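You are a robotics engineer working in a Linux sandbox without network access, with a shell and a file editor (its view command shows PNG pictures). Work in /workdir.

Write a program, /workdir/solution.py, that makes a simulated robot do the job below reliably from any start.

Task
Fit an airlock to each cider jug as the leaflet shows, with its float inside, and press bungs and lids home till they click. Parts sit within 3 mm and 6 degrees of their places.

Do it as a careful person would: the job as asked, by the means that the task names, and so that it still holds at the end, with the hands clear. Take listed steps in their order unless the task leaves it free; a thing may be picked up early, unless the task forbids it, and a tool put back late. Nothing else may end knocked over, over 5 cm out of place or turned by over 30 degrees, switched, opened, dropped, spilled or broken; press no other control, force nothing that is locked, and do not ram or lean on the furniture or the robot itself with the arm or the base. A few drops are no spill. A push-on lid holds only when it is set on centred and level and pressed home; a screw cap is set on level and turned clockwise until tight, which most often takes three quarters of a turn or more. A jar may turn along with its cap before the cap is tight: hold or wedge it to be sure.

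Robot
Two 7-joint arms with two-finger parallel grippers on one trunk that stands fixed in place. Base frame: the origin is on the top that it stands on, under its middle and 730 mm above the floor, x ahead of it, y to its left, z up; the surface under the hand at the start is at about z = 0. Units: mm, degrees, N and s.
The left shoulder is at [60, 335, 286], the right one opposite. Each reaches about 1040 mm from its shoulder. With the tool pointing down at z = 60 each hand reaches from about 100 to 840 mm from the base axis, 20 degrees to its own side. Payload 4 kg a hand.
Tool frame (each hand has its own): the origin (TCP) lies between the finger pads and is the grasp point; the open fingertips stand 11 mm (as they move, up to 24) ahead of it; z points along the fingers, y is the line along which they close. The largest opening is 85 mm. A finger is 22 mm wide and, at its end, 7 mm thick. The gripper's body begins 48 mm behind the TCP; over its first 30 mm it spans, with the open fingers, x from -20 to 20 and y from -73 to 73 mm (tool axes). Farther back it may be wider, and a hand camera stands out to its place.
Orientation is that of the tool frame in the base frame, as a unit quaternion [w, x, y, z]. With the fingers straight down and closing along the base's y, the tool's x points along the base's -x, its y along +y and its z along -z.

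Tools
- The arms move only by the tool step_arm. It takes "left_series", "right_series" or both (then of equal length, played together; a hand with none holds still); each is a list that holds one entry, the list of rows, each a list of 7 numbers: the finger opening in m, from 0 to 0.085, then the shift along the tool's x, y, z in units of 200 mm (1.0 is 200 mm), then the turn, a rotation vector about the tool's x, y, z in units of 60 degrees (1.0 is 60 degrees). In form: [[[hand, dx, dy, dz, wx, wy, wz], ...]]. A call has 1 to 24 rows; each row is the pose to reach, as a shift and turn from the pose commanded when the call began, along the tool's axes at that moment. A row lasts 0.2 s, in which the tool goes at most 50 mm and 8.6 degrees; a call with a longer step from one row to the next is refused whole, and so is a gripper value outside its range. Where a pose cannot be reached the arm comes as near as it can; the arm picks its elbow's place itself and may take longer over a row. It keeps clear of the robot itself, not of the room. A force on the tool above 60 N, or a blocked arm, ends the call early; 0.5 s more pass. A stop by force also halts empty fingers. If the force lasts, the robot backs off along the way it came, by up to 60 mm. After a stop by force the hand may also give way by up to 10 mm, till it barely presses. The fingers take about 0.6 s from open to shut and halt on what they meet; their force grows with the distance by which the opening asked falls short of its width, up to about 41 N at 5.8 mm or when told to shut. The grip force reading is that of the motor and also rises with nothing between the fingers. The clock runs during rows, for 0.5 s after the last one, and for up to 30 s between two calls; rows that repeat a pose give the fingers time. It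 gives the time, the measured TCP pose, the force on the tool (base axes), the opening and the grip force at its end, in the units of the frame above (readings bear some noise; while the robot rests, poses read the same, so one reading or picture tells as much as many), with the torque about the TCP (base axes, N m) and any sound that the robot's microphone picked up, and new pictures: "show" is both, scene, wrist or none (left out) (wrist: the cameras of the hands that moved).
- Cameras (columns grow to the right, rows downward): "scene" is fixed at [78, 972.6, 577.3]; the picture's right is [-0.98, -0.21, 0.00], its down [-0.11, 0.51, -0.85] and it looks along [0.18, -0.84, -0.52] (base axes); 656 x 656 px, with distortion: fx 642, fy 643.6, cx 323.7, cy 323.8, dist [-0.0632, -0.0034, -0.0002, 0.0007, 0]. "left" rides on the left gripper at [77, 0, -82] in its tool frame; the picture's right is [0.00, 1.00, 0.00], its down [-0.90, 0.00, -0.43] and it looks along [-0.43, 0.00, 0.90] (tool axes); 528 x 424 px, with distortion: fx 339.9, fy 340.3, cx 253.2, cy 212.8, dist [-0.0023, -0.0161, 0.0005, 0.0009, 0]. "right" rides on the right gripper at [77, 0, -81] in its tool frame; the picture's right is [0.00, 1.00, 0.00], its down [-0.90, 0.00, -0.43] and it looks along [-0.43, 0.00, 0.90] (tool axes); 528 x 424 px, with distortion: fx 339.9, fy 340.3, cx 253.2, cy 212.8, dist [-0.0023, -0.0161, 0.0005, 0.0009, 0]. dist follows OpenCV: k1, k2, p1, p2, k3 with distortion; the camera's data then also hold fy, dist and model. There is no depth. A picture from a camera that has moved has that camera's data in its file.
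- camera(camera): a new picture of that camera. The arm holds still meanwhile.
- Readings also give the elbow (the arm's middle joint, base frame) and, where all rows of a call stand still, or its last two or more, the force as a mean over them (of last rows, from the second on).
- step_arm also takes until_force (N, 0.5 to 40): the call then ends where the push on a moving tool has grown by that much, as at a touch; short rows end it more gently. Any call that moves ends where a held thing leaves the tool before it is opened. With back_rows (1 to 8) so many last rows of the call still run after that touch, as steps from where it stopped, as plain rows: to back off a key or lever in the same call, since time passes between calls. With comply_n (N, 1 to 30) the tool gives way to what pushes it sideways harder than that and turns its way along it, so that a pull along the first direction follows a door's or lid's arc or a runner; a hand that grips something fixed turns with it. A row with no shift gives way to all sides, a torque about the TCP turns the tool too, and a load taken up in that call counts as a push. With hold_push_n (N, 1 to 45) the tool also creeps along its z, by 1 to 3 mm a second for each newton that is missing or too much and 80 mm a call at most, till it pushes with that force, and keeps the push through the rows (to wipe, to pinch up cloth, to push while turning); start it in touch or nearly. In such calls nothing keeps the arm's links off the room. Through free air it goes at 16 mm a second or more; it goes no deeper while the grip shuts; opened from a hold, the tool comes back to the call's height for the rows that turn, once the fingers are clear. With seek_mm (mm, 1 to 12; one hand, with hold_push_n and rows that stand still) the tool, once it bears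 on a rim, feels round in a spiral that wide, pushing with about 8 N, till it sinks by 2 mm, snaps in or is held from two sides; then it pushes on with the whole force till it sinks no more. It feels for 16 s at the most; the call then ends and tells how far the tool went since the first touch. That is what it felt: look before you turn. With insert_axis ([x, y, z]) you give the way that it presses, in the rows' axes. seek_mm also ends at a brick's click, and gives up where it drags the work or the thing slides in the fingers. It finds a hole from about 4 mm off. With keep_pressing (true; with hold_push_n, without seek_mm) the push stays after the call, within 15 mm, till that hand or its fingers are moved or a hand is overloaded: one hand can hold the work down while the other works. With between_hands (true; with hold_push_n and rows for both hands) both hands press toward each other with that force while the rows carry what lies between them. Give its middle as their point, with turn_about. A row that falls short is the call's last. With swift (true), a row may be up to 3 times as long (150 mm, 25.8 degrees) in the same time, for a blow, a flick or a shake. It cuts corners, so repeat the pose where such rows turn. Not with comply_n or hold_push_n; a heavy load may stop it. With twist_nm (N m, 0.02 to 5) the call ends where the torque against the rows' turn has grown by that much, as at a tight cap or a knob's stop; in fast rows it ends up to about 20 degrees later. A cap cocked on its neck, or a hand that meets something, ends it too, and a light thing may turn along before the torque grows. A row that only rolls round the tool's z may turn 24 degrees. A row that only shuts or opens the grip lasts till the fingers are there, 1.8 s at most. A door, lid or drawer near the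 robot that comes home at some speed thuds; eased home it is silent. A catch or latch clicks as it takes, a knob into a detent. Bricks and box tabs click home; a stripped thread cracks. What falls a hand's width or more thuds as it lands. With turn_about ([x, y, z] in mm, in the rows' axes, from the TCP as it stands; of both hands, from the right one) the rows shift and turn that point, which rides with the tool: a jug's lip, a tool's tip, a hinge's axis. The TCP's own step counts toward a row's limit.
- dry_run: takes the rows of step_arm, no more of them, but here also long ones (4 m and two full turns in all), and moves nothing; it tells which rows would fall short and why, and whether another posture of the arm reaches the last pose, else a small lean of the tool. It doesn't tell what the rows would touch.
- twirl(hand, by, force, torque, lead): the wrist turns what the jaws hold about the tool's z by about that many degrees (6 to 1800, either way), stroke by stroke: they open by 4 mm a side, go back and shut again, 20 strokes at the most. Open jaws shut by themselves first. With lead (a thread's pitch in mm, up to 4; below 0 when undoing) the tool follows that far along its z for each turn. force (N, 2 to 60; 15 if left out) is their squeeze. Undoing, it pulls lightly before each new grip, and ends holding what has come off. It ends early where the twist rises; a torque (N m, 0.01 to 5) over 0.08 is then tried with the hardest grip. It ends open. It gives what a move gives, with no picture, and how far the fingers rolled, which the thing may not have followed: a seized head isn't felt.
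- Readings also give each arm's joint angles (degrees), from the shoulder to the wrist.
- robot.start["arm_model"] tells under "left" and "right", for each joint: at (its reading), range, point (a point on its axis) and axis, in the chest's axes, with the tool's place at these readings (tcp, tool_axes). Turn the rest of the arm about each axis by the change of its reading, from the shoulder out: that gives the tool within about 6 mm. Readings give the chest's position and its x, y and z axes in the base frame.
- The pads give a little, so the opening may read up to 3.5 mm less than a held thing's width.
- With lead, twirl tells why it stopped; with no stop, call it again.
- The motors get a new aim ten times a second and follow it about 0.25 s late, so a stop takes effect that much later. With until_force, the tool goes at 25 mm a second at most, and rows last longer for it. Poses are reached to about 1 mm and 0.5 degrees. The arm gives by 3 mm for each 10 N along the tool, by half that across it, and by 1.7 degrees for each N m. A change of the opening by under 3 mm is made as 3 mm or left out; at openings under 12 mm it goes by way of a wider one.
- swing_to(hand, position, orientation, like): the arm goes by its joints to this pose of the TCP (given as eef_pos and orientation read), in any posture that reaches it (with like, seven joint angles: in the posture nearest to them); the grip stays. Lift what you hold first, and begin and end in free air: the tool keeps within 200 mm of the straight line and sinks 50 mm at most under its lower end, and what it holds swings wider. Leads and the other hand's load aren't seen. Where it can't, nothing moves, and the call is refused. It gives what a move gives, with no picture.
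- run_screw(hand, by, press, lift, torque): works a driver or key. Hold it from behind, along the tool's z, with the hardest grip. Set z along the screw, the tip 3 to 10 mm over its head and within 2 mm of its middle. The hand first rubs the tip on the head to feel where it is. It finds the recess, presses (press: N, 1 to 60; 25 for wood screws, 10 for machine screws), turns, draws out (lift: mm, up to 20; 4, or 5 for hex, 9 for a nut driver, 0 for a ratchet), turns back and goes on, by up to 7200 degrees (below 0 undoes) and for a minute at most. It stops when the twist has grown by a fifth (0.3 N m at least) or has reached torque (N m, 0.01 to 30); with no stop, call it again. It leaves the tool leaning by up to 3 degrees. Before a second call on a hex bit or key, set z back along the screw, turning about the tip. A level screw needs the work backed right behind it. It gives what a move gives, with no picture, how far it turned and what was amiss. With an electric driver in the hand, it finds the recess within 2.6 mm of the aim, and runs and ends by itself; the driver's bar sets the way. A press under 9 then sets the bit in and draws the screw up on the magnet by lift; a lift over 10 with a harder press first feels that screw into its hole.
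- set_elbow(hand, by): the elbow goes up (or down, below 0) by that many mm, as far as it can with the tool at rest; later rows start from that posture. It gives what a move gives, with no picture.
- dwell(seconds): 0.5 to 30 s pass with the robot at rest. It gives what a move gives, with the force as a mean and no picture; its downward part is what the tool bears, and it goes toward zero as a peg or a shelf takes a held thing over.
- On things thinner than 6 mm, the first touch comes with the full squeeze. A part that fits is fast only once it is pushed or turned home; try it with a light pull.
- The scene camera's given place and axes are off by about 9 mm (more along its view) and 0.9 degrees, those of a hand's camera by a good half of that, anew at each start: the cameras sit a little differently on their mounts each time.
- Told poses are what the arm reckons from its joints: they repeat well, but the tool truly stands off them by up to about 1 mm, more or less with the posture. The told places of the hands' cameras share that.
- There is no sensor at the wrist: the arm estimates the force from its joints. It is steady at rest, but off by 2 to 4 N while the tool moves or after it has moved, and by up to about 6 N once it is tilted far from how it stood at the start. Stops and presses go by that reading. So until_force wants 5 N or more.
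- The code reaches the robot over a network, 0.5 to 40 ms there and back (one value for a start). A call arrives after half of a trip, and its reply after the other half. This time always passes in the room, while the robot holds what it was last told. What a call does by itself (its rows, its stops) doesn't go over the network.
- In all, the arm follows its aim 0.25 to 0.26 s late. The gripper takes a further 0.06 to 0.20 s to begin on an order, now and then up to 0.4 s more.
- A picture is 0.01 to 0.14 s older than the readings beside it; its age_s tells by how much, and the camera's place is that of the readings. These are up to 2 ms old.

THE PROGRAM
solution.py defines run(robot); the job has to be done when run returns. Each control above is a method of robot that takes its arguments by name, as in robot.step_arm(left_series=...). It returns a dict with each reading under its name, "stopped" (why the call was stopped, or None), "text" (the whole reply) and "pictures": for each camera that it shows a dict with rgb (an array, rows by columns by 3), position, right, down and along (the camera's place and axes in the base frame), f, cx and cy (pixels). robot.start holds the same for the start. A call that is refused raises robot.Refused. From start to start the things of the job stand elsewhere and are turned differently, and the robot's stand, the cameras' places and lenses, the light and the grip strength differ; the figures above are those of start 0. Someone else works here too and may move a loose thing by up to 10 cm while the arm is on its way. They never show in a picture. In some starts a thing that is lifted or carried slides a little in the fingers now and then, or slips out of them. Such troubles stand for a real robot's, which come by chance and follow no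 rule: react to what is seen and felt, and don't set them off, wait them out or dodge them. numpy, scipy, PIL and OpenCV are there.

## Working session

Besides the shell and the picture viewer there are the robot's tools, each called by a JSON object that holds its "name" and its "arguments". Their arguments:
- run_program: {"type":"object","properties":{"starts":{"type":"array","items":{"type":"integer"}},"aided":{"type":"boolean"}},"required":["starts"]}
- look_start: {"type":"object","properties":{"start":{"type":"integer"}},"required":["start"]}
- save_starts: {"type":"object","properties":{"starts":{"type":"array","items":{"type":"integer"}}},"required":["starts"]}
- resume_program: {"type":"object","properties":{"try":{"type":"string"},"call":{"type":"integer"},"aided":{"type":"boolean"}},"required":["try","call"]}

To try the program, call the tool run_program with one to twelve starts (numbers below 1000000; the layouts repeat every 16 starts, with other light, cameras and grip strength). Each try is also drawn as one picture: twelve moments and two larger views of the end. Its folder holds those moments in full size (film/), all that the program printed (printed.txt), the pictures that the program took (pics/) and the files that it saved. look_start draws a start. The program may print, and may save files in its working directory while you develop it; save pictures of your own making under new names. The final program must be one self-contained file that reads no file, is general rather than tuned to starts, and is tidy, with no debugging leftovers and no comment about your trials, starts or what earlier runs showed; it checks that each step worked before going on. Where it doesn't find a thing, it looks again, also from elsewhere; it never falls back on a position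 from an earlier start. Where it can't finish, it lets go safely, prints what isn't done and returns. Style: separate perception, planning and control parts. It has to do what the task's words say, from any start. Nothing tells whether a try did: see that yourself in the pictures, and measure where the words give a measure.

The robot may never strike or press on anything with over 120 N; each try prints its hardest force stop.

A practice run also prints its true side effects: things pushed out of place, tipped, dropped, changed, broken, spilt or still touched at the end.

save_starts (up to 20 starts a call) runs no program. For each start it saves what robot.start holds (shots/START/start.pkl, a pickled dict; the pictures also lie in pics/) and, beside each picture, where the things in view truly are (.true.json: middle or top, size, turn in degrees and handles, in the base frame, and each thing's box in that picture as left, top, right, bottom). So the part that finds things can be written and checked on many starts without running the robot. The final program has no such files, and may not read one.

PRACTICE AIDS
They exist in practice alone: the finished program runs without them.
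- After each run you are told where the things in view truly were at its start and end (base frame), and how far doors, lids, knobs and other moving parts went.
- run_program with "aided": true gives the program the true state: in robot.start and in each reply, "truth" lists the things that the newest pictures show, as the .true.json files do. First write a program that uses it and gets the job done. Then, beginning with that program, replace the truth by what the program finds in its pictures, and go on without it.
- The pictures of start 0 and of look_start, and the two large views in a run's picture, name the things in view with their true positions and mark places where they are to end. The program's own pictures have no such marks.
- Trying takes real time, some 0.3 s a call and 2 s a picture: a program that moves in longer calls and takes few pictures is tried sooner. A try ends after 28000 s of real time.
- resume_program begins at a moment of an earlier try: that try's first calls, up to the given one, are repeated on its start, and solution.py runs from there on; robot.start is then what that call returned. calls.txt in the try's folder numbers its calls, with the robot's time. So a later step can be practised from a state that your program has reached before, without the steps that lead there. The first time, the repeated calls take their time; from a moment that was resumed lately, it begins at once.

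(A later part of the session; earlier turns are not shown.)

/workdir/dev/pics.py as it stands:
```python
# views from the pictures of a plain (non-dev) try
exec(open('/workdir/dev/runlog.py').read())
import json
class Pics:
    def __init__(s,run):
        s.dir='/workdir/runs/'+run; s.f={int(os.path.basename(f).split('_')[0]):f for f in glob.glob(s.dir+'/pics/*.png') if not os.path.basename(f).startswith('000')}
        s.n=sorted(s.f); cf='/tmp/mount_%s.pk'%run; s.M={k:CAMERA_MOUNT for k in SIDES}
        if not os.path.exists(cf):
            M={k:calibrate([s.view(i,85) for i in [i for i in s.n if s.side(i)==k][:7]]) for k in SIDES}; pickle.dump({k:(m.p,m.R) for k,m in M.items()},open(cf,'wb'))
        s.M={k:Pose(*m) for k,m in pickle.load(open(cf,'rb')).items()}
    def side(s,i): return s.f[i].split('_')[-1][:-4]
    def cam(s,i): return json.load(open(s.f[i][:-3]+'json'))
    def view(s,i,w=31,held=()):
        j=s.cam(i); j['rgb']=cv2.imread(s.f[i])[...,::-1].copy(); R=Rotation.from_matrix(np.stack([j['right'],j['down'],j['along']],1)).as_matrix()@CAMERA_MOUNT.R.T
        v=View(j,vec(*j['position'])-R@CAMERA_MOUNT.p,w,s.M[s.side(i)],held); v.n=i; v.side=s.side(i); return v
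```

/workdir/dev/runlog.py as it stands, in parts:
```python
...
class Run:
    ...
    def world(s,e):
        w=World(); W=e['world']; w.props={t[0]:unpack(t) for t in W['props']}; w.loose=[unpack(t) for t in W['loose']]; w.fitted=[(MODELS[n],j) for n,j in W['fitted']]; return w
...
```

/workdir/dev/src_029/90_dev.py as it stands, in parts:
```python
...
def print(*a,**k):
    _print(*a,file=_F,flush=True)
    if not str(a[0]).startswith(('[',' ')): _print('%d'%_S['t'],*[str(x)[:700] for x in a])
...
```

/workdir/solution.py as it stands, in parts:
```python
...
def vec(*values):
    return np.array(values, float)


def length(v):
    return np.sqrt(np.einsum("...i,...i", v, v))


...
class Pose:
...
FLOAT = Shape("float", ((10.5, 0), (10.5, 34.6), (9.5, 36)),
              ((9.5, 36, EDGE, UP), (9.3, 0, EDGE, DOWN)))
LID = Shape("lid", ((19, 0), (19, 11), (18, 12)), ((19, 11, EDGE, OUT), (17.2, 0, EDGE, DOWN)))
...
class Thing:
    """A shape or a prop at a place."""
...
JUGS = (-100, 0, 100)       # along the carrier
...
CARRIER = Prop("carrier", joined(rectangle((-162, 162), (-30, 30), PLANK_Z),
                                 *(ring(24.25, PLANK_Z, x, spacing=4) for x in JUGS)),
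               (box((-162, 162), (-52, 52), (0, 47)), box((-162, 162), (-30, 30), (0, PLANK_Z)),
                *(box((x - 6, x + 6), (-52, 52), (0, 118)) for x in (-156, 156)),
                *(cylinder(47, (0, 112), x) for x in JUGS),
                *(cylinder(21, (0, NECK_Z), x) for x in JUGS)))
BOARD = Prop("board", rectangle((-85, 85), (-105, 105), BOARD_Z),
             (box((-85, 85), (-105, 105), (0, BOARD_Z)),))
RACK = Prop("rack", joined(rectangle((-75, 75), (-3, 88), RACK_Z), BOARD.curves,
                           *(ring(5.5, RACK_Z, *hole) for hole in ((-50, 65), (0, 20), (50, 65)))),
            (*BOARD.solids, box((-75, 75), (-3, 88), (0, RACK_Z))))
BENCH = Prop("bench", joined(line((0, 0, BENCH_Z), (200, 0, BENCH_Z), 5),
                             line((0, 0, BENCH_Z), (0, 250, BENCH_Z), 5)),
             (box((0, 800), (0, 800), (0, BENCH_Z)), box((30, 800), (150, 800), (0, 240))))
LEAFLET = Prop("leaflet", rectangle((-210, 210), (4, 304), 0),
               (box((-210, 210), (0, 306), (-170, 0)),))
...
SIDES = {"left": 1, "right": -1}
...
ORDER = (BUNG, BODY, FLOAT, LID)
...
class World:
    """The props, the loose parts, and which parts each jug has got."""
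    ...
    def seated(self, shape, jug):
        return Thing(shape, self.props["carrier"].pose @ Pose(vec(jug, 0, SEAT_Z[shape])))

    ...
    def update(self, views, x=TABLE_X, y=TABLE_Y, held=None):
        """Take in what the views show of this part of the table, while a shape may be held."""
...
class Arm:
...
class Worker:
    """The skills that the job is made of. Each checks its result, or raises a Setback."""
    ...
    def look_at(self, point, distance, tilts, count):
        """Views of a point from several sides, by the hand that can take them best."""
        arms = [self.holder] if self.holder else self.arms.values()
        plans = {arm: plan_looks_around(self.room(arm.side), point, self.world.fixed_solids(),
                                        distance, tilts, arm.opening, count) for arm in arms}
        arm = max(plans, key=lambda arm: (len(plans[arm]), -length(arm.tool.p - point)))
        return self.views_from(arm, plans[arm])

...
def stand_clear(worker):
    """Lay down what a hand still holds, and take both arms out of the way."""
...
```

```bash
cd /workdir && cmp solution.py runs/029_start3004/solution.py && cp solution.py dev/final_029.py && sed -n 1,60p dev/src/90_dev.py && sed -n 1425,1478p solution.py && sed -n 1835,1957p solution.py && for d in runs/029_*; do echo $d $(tail -1 $d/calls.txt); done
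```

```text
# ---------------- dev tail (never in the final file) ----------------
import pickle as _pk, time as _tm, traceback as _tb
np.set_printoptions(precision=1, suppress=True, linewidth=220)
_NAMES={'bung':'bored bung','body':'airlock body','float':'airlock float','lid':'airlock lid','carrier':'cider carrier'}
_S=dict(t=0,truth=[],calls=0,views=[],events=[],cpu=0)
_F=open('log.txt','w'); _print=print
def print(*a,**k):
    _print(*a,file=_F,flush=True)
    if not str(a[0]).startswith(('[',' ')): _print('%d'%_S['t'],*[str(x)[:700] for x in a])
def _log(*a): print('[%5.1f #%d v%d]'%(_S['t'],_S['calls'],len(_S['views'])-1),*a)
def _true(name,p,axis=None):
    T=[t for t in _S['truth'] if t['name']==_NAMES[name]]
    if not T: return ''
    t=min(T,key=lambda t:length(p-vec(*t['centre']))); d=p-vec(*t['centre'])
    return 'err %s tilt %s'%(d,t['tilt']) if length(d)<25 else 'true? %s t%s'%(t['centre'],t['tilt'])
def _desc(t): return 'None' if t is None else '%s %s t%.1f s%.2f %s'%(t.model.name,t.middle,angle_between(t.pose.z,Z),t.score,_true(t.model.name,t.middle))
def _wrap(owner,name,after=None,before=None):
    g=globals(); f=g[name] if owner is None else getattr(owner,name)
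    def w(*a,**k):
        if before: before(*a,**k)
        r=f(*a,**k)
        if after: after(r,*a,**k)
        return r
    if owner is None: g[name]=w
    else: setattr(owner,name,w)
def _read(r,arm,reply):
    _S['t']=reply['time']; _S['calls']+=reply is not arm.robot.start; _S['arm']=arm
    if reply.get('truth'): _S['truth']=reply['truth']
    if reply.get('pictures') and reply is not arm.robot.start: _S['pic']=reply['pictures'].get(arm.side)
    if reply.get('heard'): _log('   heard',reply['heard'],'f',arm.force)
    if reply.get('stopped'): _log('   stopped',reply['stopped'][:(52 if 'as much as was asked' in reply['stopped'] else 400)],arm.tool.p,'f',arm.force,'w',arm.opening,arm.grip_force)
_wrap(Arm,'read',_read)
def _look(v,arm):
    pic=dict(_S['pic']); pic['rgb']=cv2.imencode('.png',np.asarray(pic['rgb']))[1].tobytes()
    v.n=len(_S['views'])
    _S['views'].append(dict(pic=pic,p=arm.tool.p,w=arm.opening,side=arm.side,truth=_S['truth'],t=_S['t'],held=arm.held and (arm.held.model.name,arm.held.pose.p,arm.held.pose.R)))
_wrap(Arm,'look',_look)
def _swing(r,arm,goal):
    if length(arm.posture.elbow-goal.elbow)>25: _log('   POSTURE',goal.joints,arm.posture.joints)
_wrap(Arm,'swing',_swing)
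def _pack(t): return t and (t.model.name,t.pose.p,t.pose.R,t.score)
def _state(w): return dict(props=[_pack(t) for t in w.props.values()],loose=[_pack(t) for t in w.loose],fitted=[(s.name,j) for s,j in w.fitted])
def _ev(kind,views,**k): _S['events'].append(dict(kind=kind,views=[v.n for v in views],world=_state(_S['worker'].world),**k))
def _upd(r,w,views,*a):
    _log('update props',{n:(t.pose.p[:2].round().tolist(),round(t.score,2)) for n,t in w.props.items()})
    print('     ',' | '.join('%s %s t%d %.2f'%(t.model.name,t.middle.round().astype(int),angle_between(t.pose.z,Z),t.score) for t in w.loose))
_wrap(World,'update',_upd,lambda w,views,*a:_ev('update',views,xy=a[:2]))
_refit0=refit
def refit(part,views,slack,screens,limit=5.0):
    r=_refit0(part,views,slack,screens,limit)
    seen=r or best_fit(part.model,[part.pose],views,slack,6,pivot=part.model.middle,screens=screens)
    if r or seen.score>0.1: _log('   refit','' if r else 'FAIL',_desc(seen),'moved',seen.middle-part.middle,'col %.2f'%colour_share(seen,views,screens))
    _ev('refit',views,part=_pack(part),slack=slack,seen=_pack(seen),ok=bool(r)); return r
def _inhand(r,held,views):
    if r is None: _log('   inhand FAIL')
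    else:
        tool=views[-1].tool; t=Thing(r.model,tool@r.pose)
        _log('   inhand s%.2f'%r.score,'d',r.middle-held.middle,'turn %.1f'%angle_between(r.pose.z,held.pose.z),'tilt %.1f'%angle_between(t.pose.z,Z),_true(r.model.name,t.middle),'w',views[-1].opening,_S['arm'].grip_force)
    _ev('inhand',views,part=_pack(held),seen=_pack(r))
_wrap(None,'find_in_hand',_inhand)
              ((460, -240, 420), (320, -240), -170), ((360, -400, 500), (300, -370), -90),
              ((420, -560, 420), (290, -480), -250))}
UNSEEN = box((130, 800), (-800, 900), (0, 270))


def station(eye, target, roll):
    """The tool's pose that puts the camera at the eye, looking at the target."""
    return Pose(eye, axes_along(target - eye, heading(roll + 90))) @ CAMERA_MOUNT.inverse()


def survey_postures(side):
    return [Posture.reaching(side, station(vec(*eye), vec(*spot, 0), roll))
            for eye, spot, roll in SURVEY[side]]


def in_sight(points, tool, solids):
    """Which points the camera would show with the tool at this pose."""
    camera = tool @ CAMERA_MOUNT
    local = camera.inner(points)
    seen = np.all(np.abs(local[:, :2]) < local[:, 2:] * vec(0.68, 0.53), axis=1)
    rays, distance = unit(points - camera.p), length(points - camera.p)
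    for solid in solids:
        seen &= solid.entry(camera.p, rays) > distance
    return seen


def plan_looks_around(room, target, screens, distance, tilts, opening, count):
    """Postures that show the target from different sides, in the order to go through them."""
    options = []
    for tilt, yaw in product(tilts, range(0, 360, 30)):
        eye = target + distance * leaning(tilt, yaw)
        if all(solid.entry(eye, unit(target - eye)) > distance - 25 for solid in screens):
            options += choices(room, [station(eye, target, roll) for roll in range(0, 360, 30)],
                               opening)
    chosen, sights, last = [], [], room.now

    def sight(option):
        return (option.tool @ CAMERA_MOUNT).z

    def cost(option):
        spread = min((angle_between(sight(option), other) for other in sights), default=90)
        return option.posture.strain + 2 * last.effort(option.posture) - min(spread, 60) / 60

    for _ in range(count):
        best = cheapest([replace(option, cost=cost(option)) for option in options],
                        lambda option: 0 if room.leads_out(option.posture, opening) else np.inf)
        if best is None:
            break
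        last = best.posture
        chosen.append(last)
        sights.append(sight(best))
    return chosen


class Arm:
    def __init__(self, robot, side):
        self.robot, self.side = robot, side
        self.mount = CAMERA_MOUNT
        self.aim = WIDE_OPEN    # the opening asked for
        self.held = None        # a part, in the tool's frame
        self.misses = 0         # how often that part didn't go into a seat
        self.clicks = 0
        self.read(robot.start)

    def read(self, reply):
        w, x, y, z = reply[f"{self.side}_orientation"]
        self.tool = Pose(vec(*reply[f"{self.side}_eef_pos"]),
                         Rotation.from_quat([x, y, z, w]).as_matrix())
        joints = vec(*reply[f"{self.side}_joint angles"])
        self.posture = replace(Posture.of(self.side, joints), tool=self.tool)
        self.force = vec(*reply[f"{self.side}_ft_force"])
        self.opening = min(reply[f"{self.side}_gripper_width"], WIDE_OPEN + 0.5)
        self.grip_force = reply[f"{self.side}_finger_force"]
        self.clicks += any(sound in str(reply.get("heard")) for sound in ("snap", "click"))
        return reply

    @property
    def load(self):
        return self.held.solids if self.held else []

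    @property
    def grasp(self):
        return Grasp(0.0, self.held.pose.inverse(), self.aim + HANDLING[self.held.model].squeeze)

    @property
    def solids(self):
        return self.posture.solids(self.opening) + [s.placed(self.tool) for s in self.load]

    def play(self, shift=ZERO, turn=ZERO, rows=1, **options):
        """One call: a shift and a turn, given in the base's axes, spread over so many rows."""
        whole = np.r_[shift @ self.tool.R / 200, turn @ self.tool.R / 60]
        series = [[self.aim / 1000, *(whole * k / rows).tolist()] for k in range(1, rows + 1)]
        try:
            return self.read(self.robot.step_arm(**{f"{self.side}_series": [series]}, **options))
        except self.robot.Refused as refusal:
            raise Setback(f"a move was refused: {refusal}") from refusal

    def move(self, goal, pace=25.0, touch=None):
        """Go straight to a pose, by so many mm a row. True if a touch of this force ended it."""
        options = {"until_force": touch} if touch else {}
        while True:
            shift, turn = goal.p - self.tool.p, rotvec_of(goal.R @ self.tool.R.T)
            rows = max(1, int(np.ceil(max(length(shift) / pace, length(turn) / ROW_TURN))))
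            share = min(1.0, MOST_ROWS / rows)
            aim = self.tool.p + share * shift
            reply = self.play(share * shift, share * turn, min(rows, MOST_ROWS), **options)
            stopped = reply["stopped"]
            if stopped and touch and "force" in stopped:
                return True
            if stopped or length(self.tool.p - aim) > 6:
                raise Setback(f"the {self.side} arm didn't get there: {stopped}", self.tool.p)
            if share == 1:
                return False

    def approach(self, goal, touch=9.0):
        """Go to a pose with care; the last bit takes out the error of the way there."""
        before = goal.shifted(7 * unit(self.tool.p - goal.p))
        return self.move(before, 5, touch) or self.move(goal, 2, touch)

    def swing(self, goal):
        """Go by the joints, in legs short enough that the arm keeps to the planned way."""
        start = self.posture
        legs = int(np.max(np.abs(goal.joints - start.joints) / vec(*[50] * 6, 130))) + 1
        for leg in range(1, legs + 1):
            posture = start.towards(goal, leg / legs) if leg < legs else goal
            x, y, z, w = Rotation.from_matrix(posture.tool.R).as_quat().tolist()
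            try:
                reply = self.read(self.robot.swing_to(
                    hand=self.side, position=posture.tool.p.tolist(), orientation=[w, x, y, z],
                    like=posture.joints.tolist()))
            except self.robot.Refused:
                self.move(posture.tool)
                continue
            if reply["stopped"]:
                raise Setback(f"the {self.side} arm was stopped: {reply['stopped']}", self.tool.p)

    def follow(self, route, goal):
        if route[0] is not self.posture:
            self.move(route[0].tool)
        for posture in route[1:]:
            self.swing(posture)
        if route[-1] is not goal:
            self.move(goal.tool)

    def set_opening(self, opening):
        opening = float(np.clip(opening, 0, WIDE_OPEN))
        if abs(opening - self.aim) > 1:
            self.aim = opening
            self.play(rows=2)

    def take(self, shape, grasp):
        self.set_opening(grasp.width - HANDLING[shape].squeeze)
        self.held, self.misses = Thing(shape, grasp.tool.inverse()), 0

    def let_go(self):
        self.set_opening(self.grasp.width + RELEASE_GAP)
        self.held = None

    def look(self):
        picture = self.play(show="wrist")["pictures"][self.side]
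        return View(picture, self.tool.p, self.opening, self.mount, self.load)

    def press(self, top):
        """Push down from this pose, harder and harder, until a click. True if there was one."""
        clicks, rest = self.clicks, self.force[2]
        self.move(top.shifted(-4 * Z), 1.2, touch=6)
        for _ in range(25):
            missing = HARDEST_PRESS - (self.force[2] - rest)
            if self.clicks > clicks or missing < 3 or self.tool.p[2] < top.p[2] - 6:
                break
            if self.play(-min(2.2, missing / STIFFNESS) * Z, rows=3)["stopped"]:
                break
        self.play((HOVER + max(0.0, self.force[2] - rest) / STIFFNESS) * Z, rows=8)
        return self.clicks > clicks


# ======================================================================================
runs/029_start3004 485 926.4 s swing_to
runs/029_start3006 530 1091.9 s swing_to
runs/029_start3008 474 915.6 s swing_to
runs/029_start3009 520 1022.0 s swing_to
runs/029_start3010 432 862.6 s swing_to
runs/029_start3011 493 1006.5 s swing_to
runs/029_start3012 461 894.3 s swing_to
runs/029_start3013 476 929.1 s swing_to
runs/029_start3014 464 931.5 s swing_to
runs/029_start3015 550 1207.7 s swing_to
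runs/029_start3017 469 957.3 s swing_to
runs/029_start3021 541 1196.0 s swing_to
```

```bash
cd /workdir && cat > dev/mkprobe.py <<'EOF'
# python dev/mkprobe.py run -> solution.py = final + a tail that only looks at the finished airlocks
exec(open('/workdir/dev/pics.py').read())
P=Pics(sys.argv[1]); W=World()
W.update([P.view(i,85) for k in SIDES for i in [i for i in P.n if P.side(i)==k][:7]])
S=dict(props=[(t.model.name,t.pose.p.tolist(),t.pose.R.tolist()) for t in W.props.values()])
open('/workdir/solution.py','w').write(open('/workdir/dev/final_029.py').read()+'\n_ST=%r\n'%S+'''
def run(robot):
    M={m.name:m for m in (CARRIER,RACK,BOARD,BENCH,LEAFLET)}
    w=Worker(robot); w.world.props={t[0]:Thing(M[t[0]],Pose(np.array(t[1]),np.array(t[2])),1.0) for t in _ST['props']}
    w.world.fitted=[(s,j) for s in ORDER for j in JUGS]
    read=Arm.read
    def spy(arm,reply):
        if reply.get('pictures') and reply.get('truth'):
            print(arm.side,[(t['name'][-5:],t['centre'],t['tilt']) for t in reply['truth'] if t['name'][-5:] in ('float',' body')])
        return read(arm,reply)
    Arm.read=spy
    for jug in JUGS:
        w.look_at(w.world.seated(FLOAT,jug).middle,170,(60,75,88),3)
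    stand_clear(w)
''')
EOF
python dev/mkprobe.py 029_start3010 && tail -18 solution.py | cut -c1-200
```

```text
    stand_clear(worker)
    report(worker)

_ST={'props': [('carrier', [329.18608143330295, 234.6894006398624, 0.0], [[-0.027129254047344398, -0.9996319340511457, 0.0], [0.9996319340511457, -0.027129254047344405, 0.0], [0.0, 0.0, 0.999999999999

def run(robot):
    M={m.name:m for m in (CARRIER,RACK,BOARD,BENCH,LEAFLET)}
    w=Worker(robot); w.world.props={t[0]:Thing(M[t[0]],Pose(np.array(t[1]),np.array(t[2])),1.0) for t in _ST['props']}
    w.world.fitted=[(s,j) for s in ORDER for j in JUGS]
    read=Arm.read
    def spy(arm,reply):
        if reply.get('pictures') and reply.get('truth'):
            print(arm.side,[(t['name'][-5:],t['centre'],t['tilt']) for t in reply['truth'] if t['name'][-5:] in ('float',' body')])
        return read(arm,reply)
    Arm.read=spy
    for jug in JUGS:
        w.look_at(w.world.seated(FLOAT,jug).middle,170,(60,75,88),3)
    stand_clear(w)
```

{"name": "resume_program", "arguments": {"try": "029_start3010", "call": 432, "aided": true}}

```text
start 3010: the program ran to its end; ended at 928 s after 33 calls; force stops 0; side effects: none; picture: runs/030_start3010/film.png
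truly, at the start (base frame, mm): cider carrier middle [329.0, 236.0, 76.0], turned -88.0 degrees; airlock body middle [429.0, 474.0, 45.0], turned -149.0 degrees; airlock float middle [264.0, 570.0, 27.0], turned -93.0 degrees; airlock body middle [340.0, 510.0, 58.0], turned -93.0 degrees; airlock float middle [438.0, 622.0, 18.0], turned 132.0 degrees; airlock body middle [436.0, 532.0, 45.0], turned 76.0 degrees; airlock float middle [257.0, 460.0, 27.0], turned -93.0 degrees; bored bung middle [255.0, 0.0, 23.0], turned -89.0 degrees; airlock lid middle [350.0, 2.0, 15.0], turned -89.0 degrees; bored bung middle [292.0, -54.0, 23.0], turned -89.0 degrees; airlock lid middle [387.0, -52.0, 15.0], turned -89.0 degrees; bored bung middle [195.0, -71.0, 17.0], turned -62.0 degrees; airlock lid middle [332.0, -144.0, 13.0], turned 35.0 degrees; airlock board middle [320.0, 512.0, 23.0], turned -93.0 degrees; bung board middle [317.0, -54.0, 5.0], turned -89.0 degrees; airlock leaflet middle [588.0, 217.0, 133.0], turned -85.0 degrees
truly, at the end (base frame, mm): cider carrier middle [329.0, 236.0, 76.0], turned -88.0 degrees; airlock body middle [332.0, 135.0, 178.0], turned 152.0 degrees; airlock body middle [327.0, 335.0, 178.0], turned -121.0 degrees; airlock float middle [329.0, 236.0, 191.0], turned 48.0 degrees; airlock body middle [329.0, 235.0, 178.0], turned 18.0 degrees; bored bung middle [329.0, 236.0, 152.0], turned -71.0 degrees; airlock lid middle [329.0, 235.0, 220.0], turned -87.0 degrees; bored bung middle [327.0, 336.0, 152.0], turned -88.0 degrees; airlock lid middle [327.0, 335.0, 220.0], turned -42.0 degrees; bored bung middle [332.0, 136.0, 152.0], turned -6.0 degrees; airlock lid middle [332.0, 135.0, 220.0], turned 8.0 degrees; airlock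 board middle [320.0, 512.0, 23.0], turned -93.0 degrees
right [(' body', [332.0, 135.0, 178.0], 0), ('float', [327.0, 336.0, 191.0], 0), (' body', [327.0, 335.0, 178.0], 0), ('float', [329.0, 236.0, 191.0], 0), (' body', [329.0, 235.0, 178.0], 0), ('float', [333.0, 136.0, 191.0], 0)]
right [(' body', [332.0, 135.0, 178.0], 0), ('float', [327.0, 336.0, 191.0], 0), (' body', [327.0, 335.0, 178.0], 0), ('float', [329.0, 236.0, 191.0], 0), (' body', [329.0, 235.0, 178.0], 0), ('float', [333.0, 136.0, 191.0], 0)]
right [(' body', [332.0, 135.0, 178.0], 0), ('float', [327.0, 336.0, 191.0], 0), (' body', [327.0, 335.0, 178.0], 0), ('float', [329.0, 236.0, 191.0], 0), (' body', [329.0, 235.0, 178.0], 0), ('float', [333.0, 136.0, 191.0], 0)]
right [(' body', [332.0, 135.0, 178.0], 0), ('float', [327.0, 336.0, 191.0], 0), (' body', [327.0, 335.0, 178.0], 0), ('float', [329.0, 236.0, 191.0], 0), (' body', [329.0, 235.0, 178.0], 0), ('float', [333.0, 136.0, 191.0], 0)]
right [(' body', [332.0, 135.0, 178.0], 0), ('float', [327.0, 336.0, 191.0], 0), (' body', [327.0, 335.0, 178.0], 0), ('float', [329.0, 236.0, 191.0], 0), (' body', [329.0, 235.0, 178.0], 0), ('float', [333.0, 136.0, 191.0], 0)]
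right [(' body', [332.0, 135.0, 178.0], 0), ('float', [327.0, 336.0, 191.0], 0), (' body', [327.0, 335.0, 178.0], 0), ('float', [329.0, 236.0, 191.0], 0), (' body', [329.0, 235.0, 178.0], 0), ('float', [333.0, 136.0, 191.0], 0)]
right [(' body', [332.0, 135.0, 178.0], 0), ('float', [327.0, 336.0, 191.0], 0), (' body', [327.0, 335.0, 178.0], 0), ('float', [329.0, 236.0, 191.0], 0), (' body', [329.0, 235.0, 178.0], 0), ('float', [333.0, 136.0, 191.0], 0)]
right [(' body', [332.0, 135.0, 178.0], 0), ('float', [327.0, 336.0, 191.0], 0), (' body', [327.0, 335.0, 178.0], 0), ('float', [329.0, 236.0, 191.0], 0), (' body', [329.0, 235.0, 178.0], 0), ('float', [333.0, 136.0, 191.0], 0)]
right [(' body', [332.0, 135.0, 178.0], 0), ('float', [327.0, 336.0, 191.0], 0), (' body', [327.0, 335.0, 178.0], 0), ('float', [329.0, 236.0, 191.0], 0), (' body', [329.0, 235.0, 178.0], 0), ('float', [333.0, 136.0, 191.0], 0)]
```

```bash
cd /workdir && cmp dev/final_029.py runs/029_start3004/solution.py && echo "final copy intact" && cat > dev/mkprobe.py <<'EOF'
# solution.py = final + a tail that only looks at the finished airlocks of batch 029 (aided resume)
exec(open('/workdir/dev/pics.py').read())
S=[]
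for d in sorted(glob.glob('/workdir/runs/029_*')):
    P=Pics(os.path.basename(d)); W=World()
    W.update([P.view(i,85) for k in SIDES for i in [i for i in P.n if P.side(i)==k][:7]])
    S.append([(t.model.name,t.pose.p.tolist(),t.pose.R.tolist()) for t in W.props.values()])
    print(d[-4:],W.props['carrier'].pose.p)
open('/workdir/solution.py','w').write(open('/workdir/dev/final_029.py').read()+'\n_ST=%r\n'%S+'''
def run(robot):
    M={m.name:m for m in (CARRIER,RACK,BOARD,BENCH,LEAFLET)}
    T=robot.step_arm(right_series=[[[0.04,0,0,0,0,0,0]]],show='both')
    robot.start.update({k:v for k,v in T.items() if k.startswith(('left_','right_'))})
    c=[vec(*t['centre'][:2]) for t in T['truth'] if t['name']=='cider carrier'][0]
    off=lambda S:length(vec(*[t for t in S if t[0]=='carrier'][0][1][:2])-c)
    S=min(_ST,key=off); print('world match %.1f'%off(S))
    w=Worker(robot); w.world.props={t[0]:Thing(M[t[0]],Pose(np.array(t[1]),np.array(t[2])),1.0) for t in S}
    for a in w.arms.values(): a.aim=min(a.opening,85)
    w.world.fitted=[(s,j) for s in ORDER for j in JUGS]
    read=Arm.read; seen={}
    def spy(arm,reply):
        for t in reply.get('truth') or []:
            p=vec(*t['centre'])
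            for j in JUGS:
                if length((w.world.seated(LID,j).pose.p-p)[:2])<12 and p[2]>140: seen.setdefault((j,t['name'].split()[-1]),(t['centre'],t['tilt']))
        return read(arm,reply)
    Arm.read=spy
    for jug in JUGS*2:
        if len(seen)<12: w.look_at(w.world.seated(FLOAT,jug).middle,170,(60,75,88),2)
    for j in JUGS: print(j,[(n,*seen.get((j,n),('?',))) for n in ('bung','body','float','lid')])
    stand_clear(w)
''')
EOF
python dev/mkprobe.py
```

```text
final copy intact
Still running in the background as job /tmp/bash_jobs.1000/a09f6e962702 (pid 14687).
```

```bash
cat /tmp/bash_jobs.1000/a09f6e962702/stdout /tmp/bash_jobs.1000/a09f6e962702/stderr; ps aux | grep python | head; uptime
```

```text
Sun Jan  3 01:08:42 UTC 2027
final copy intact
agent    14716  0.0  0.0   4320  2668 ?        S    01:19   0:00 grep python
 01:19:51 up 1 day,  7:37,  0 users,  load average: 1.04, 1.00, 0.63
```

```bash
cat /tmp/bash_jobs.1000/a09f6e962702/stdout /tmp/bash_jobs.1000/a09f6e962702/stderr; cd /workdir; tail -24 solution.py | cut -c1-160; grep -n '_ST=' solution.py | cut -c1-100
```

```text
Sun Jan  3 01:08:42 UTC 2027
final copy intact
3004 [228.19 -99.57   0.  ]
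3006 [282.02 249.69   0.  ]
3008 [270.05 180.3    0.  ]
3009 [276.71 245.2    0.  ]
3010 [329.19 234.69   0.  ]
3011 [288.97 238.71   0.  ]
3012 [221.67 204.35   0.  ]
3013 [216.43 230.78   0.  ]
3014 [303.89 243.22   0.  ]
3015 [243.58 -96.85   0.  ]
3017 [279.12 193.31   0.  ]
3021 [223.62 249.32   0.  ]
_ST=[[('carrier', [228.18583321308327, -99.56660626892123, 0.0], [[-0.2941645844206082, -0.9557547788385108, 0.0], [0.955754778838511, -0.29416458442060833, 0.0

def run(robot):
    M={m.name:m for m in (CARRIER,RACK,BOARD,BENCH,LEAFLET)}
    T=robot.step_arm(right_series=[[[0.04,0,0,0,0,0,0]]],show='both')
    robot.start.update({k:v for k,v in T.items() if k.startswith(('left_','right_'))})
    c=[vec(*t['centre'][:2]) for t in T['truth'] if t['name']=='cider carrier'][0]
    off=lambda S:length(vec(*[t for t in S if t[0]=='carrier'][0][1][:2])-c)
    S=min(_ST,key=off); print('world match %.1f'%off(S))
    w=Worker(robot); w.world.props={t[0]:Thing(M[t[0]],Pose(np.array(t[1]),np.array(t[2])),1.0) for t in S}
    for a in w.arms.values(): a.aim=min(a.opening,85)
    w.world.fitted=[(s,j) for s in ORDER for j in JUGS]
    read=Arm.read; seen={}
    def spy(arm,reply):
        for t in reply.get('truth') or []:
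            p=vec(*t['centre'])
            for j in JUGS:
                if length((w.world.seated(LID,j).pose.p-p)[:2])<12 and p[2]>140: seen.setdefault((j,t['name'].split()[-1]),(t['centre'],t['tilt']))
        return read(arm,reply)
    Arm.read=spy
    for jug in JUGS*2:
        if len(seen)<12: w.look_at(w.world.seated(FLOAT,jug).middle,170,(60,75,88),2)
    for j in JUGS: print(j,[(n,*seen.get((j,n),('?',))) for n in ('bung','body','float','lid')])
    stand_clear(w)
2422:_ST=[[('carrier', [228.18583321308327, -99.56660626892123, 0.0], [[-0.2941645844206082, -0.9557
```

{"name": "resume_program", "arguments": {"try": "029_start3004", "call": 485, "aided": true}}

```text
start 3004: the program ran to its end; ended at 1035 s after 49 calls; force stops 0; side effects: none; picture: runs/031_start3004/film.png
truly, at the start (base frame, mm): cider carrier middle [230.0, -99.0, 76.0], turned -73.0 degrees; airlock body middle [357.0, 249.0, 58.0], turned -109.0 degrees; airlock float middle [378.0, 133.0, 10.0], turned -113.0 degrees; airlock body middle [298.0, 217.0, 58.0], turned -109.0 degrees; airlock float middle [222.0, 243.0, 27.0], turned -109.0 degrees; airlock body middle [324.0, 155.0, 58.0], turned -109.0 degrees; airlock float middle [204.0, 191.0, 27.0], turned -109.0 degrees; bored bung middle [223.0, -316.0, 23.0], turned 128.0 degrees; airlock lid middle [305.0, -340.0, 15.0], turned -90.0 degrees; bored bung middle [245.0, -395.0, 23.0], turned -90.0 degrees; airlock lid middle [331.0, -406.0, 15.0], turned -152.0 degrees; bored bung middle [168.0, -452.0, 23.0], turned -148.0 degrees; airlock lid middle [266.0, -456.0, 15.0], turned 6.0 degrees; airlock leaflet middle [547.0, -122.0, 133.0], turned -85.0 degrees; bung board middle [270.0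, -395.0, 5.0], turned -90.0 degrees; empty cider bottle middle [800.0, -420.0, 220.0], turned 180.0 degrees
truly, at the end (base frame, mm): cider carrier middle [230.0, -99.0, 76.0], turned -73.0 degrees; airlock body middle [230.0, -99.0, 178.0], turned -165.0 degrees; airlock body middle [201.0, -4.0, 178.0], turned -121.0 degrees; airlock body middle [259.0, -195.0, 178.0], turned 164.0 degrees; bored bung middle [259.0, -195.0, 152.0], turned 115.0 degrees; airlock lid middle [201.0, -4.0, 220.0], turned -134.0 degrees; bored bung middle [201.0, -4.0, 152.0], turned -148.0 degrees; airlock lid middle [259.0, -195.0, 220.0], turned -147.0 degrees; bored bung middle [230.0, -99.0, 152.0], turned -176.0 degrees; airlock lid middle [230.0, -99.0, 220.0], turned 9.0 degrees
world match 1.9
-100 [('bung', [259.0, -195.0, 152.0], 0), ('body', [259.0, -195.0, 178.0], 0), ('float', '?'), ('lid', [259.0, -195.0, 220.0], 0)]
0 [('bung', [230.0, -99.0, 152.0], 0), ('body', [230.0, -99.0, 178.0], 0), ('float', '?'), ('lid', [230.0, -99.0, 220.0], 0)]
100 [('bung', [201.0, -4.0, 152.0], 0), ('body', [201.0, -4.0, 178.0], 0), ('float', '?'), ('lid', [201.0, -4.0, 220.0], 0)]
```

```bash
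cd /workdir && cp dev/final_029.py solution.py && cmp solution.py runs/029_start3004/solution.py && echo restored && python - <<'EOF'
import glob,cv2,numpy as np
fs=[f for f in sorted(glob.glob('runs/031_start3004/pics/*.png')) if 'scene' not in f][-12:]
print([f.split('/')[-1] for f in fs])
ims=[cv2.resize(cv2.imread(f)[92:332,133:373],(400,400),interpolation=cv2.INTER_CUBIC) for f in fs]
cv2.imwrite('/tmp/a.png',np.vstack([np.hstack(ims[i:i+4]) for i in range(0,12,4)]))
EOF
```

```text
restored
['539_right.png', '544_right.png', '549_left.png', '554_left.png', '557_left.png', '562_left.png', '566_left.png', '568_left.png', '570_left.png', '575_left.png', '577_left.png', '583_left.png']
```

View /tmp/a.png

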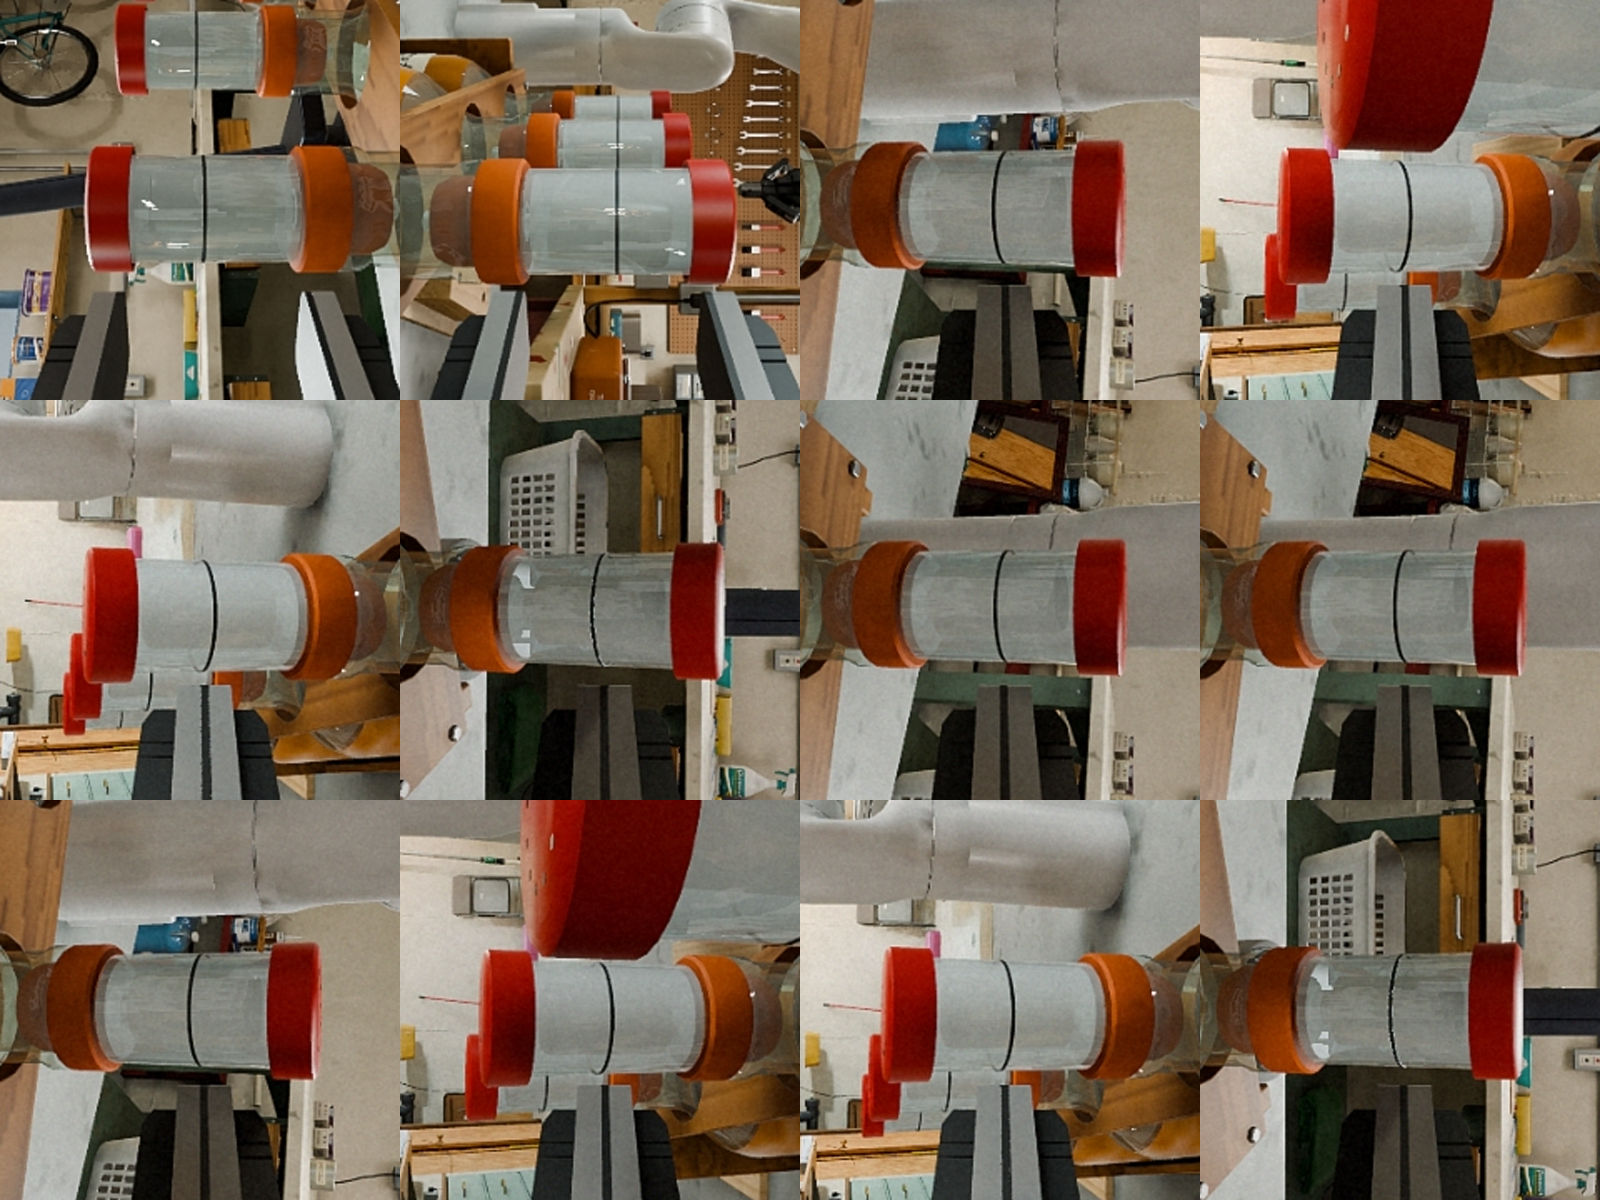

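```bash
cd /workdir && for d in runs/029_*; do cmp solution.py $d/solution.py || echo DIFF $d; done; python -c "import solution; print('imports ok', callable(solution.run))"; rm -rf __pycache__; grep -nE "truth|_ST\b|[^_]open\(|pickle|imread|imwrite" solution.py || echo "no aids, no file access"
```

```text
imports ok True
no aids, no file access
```

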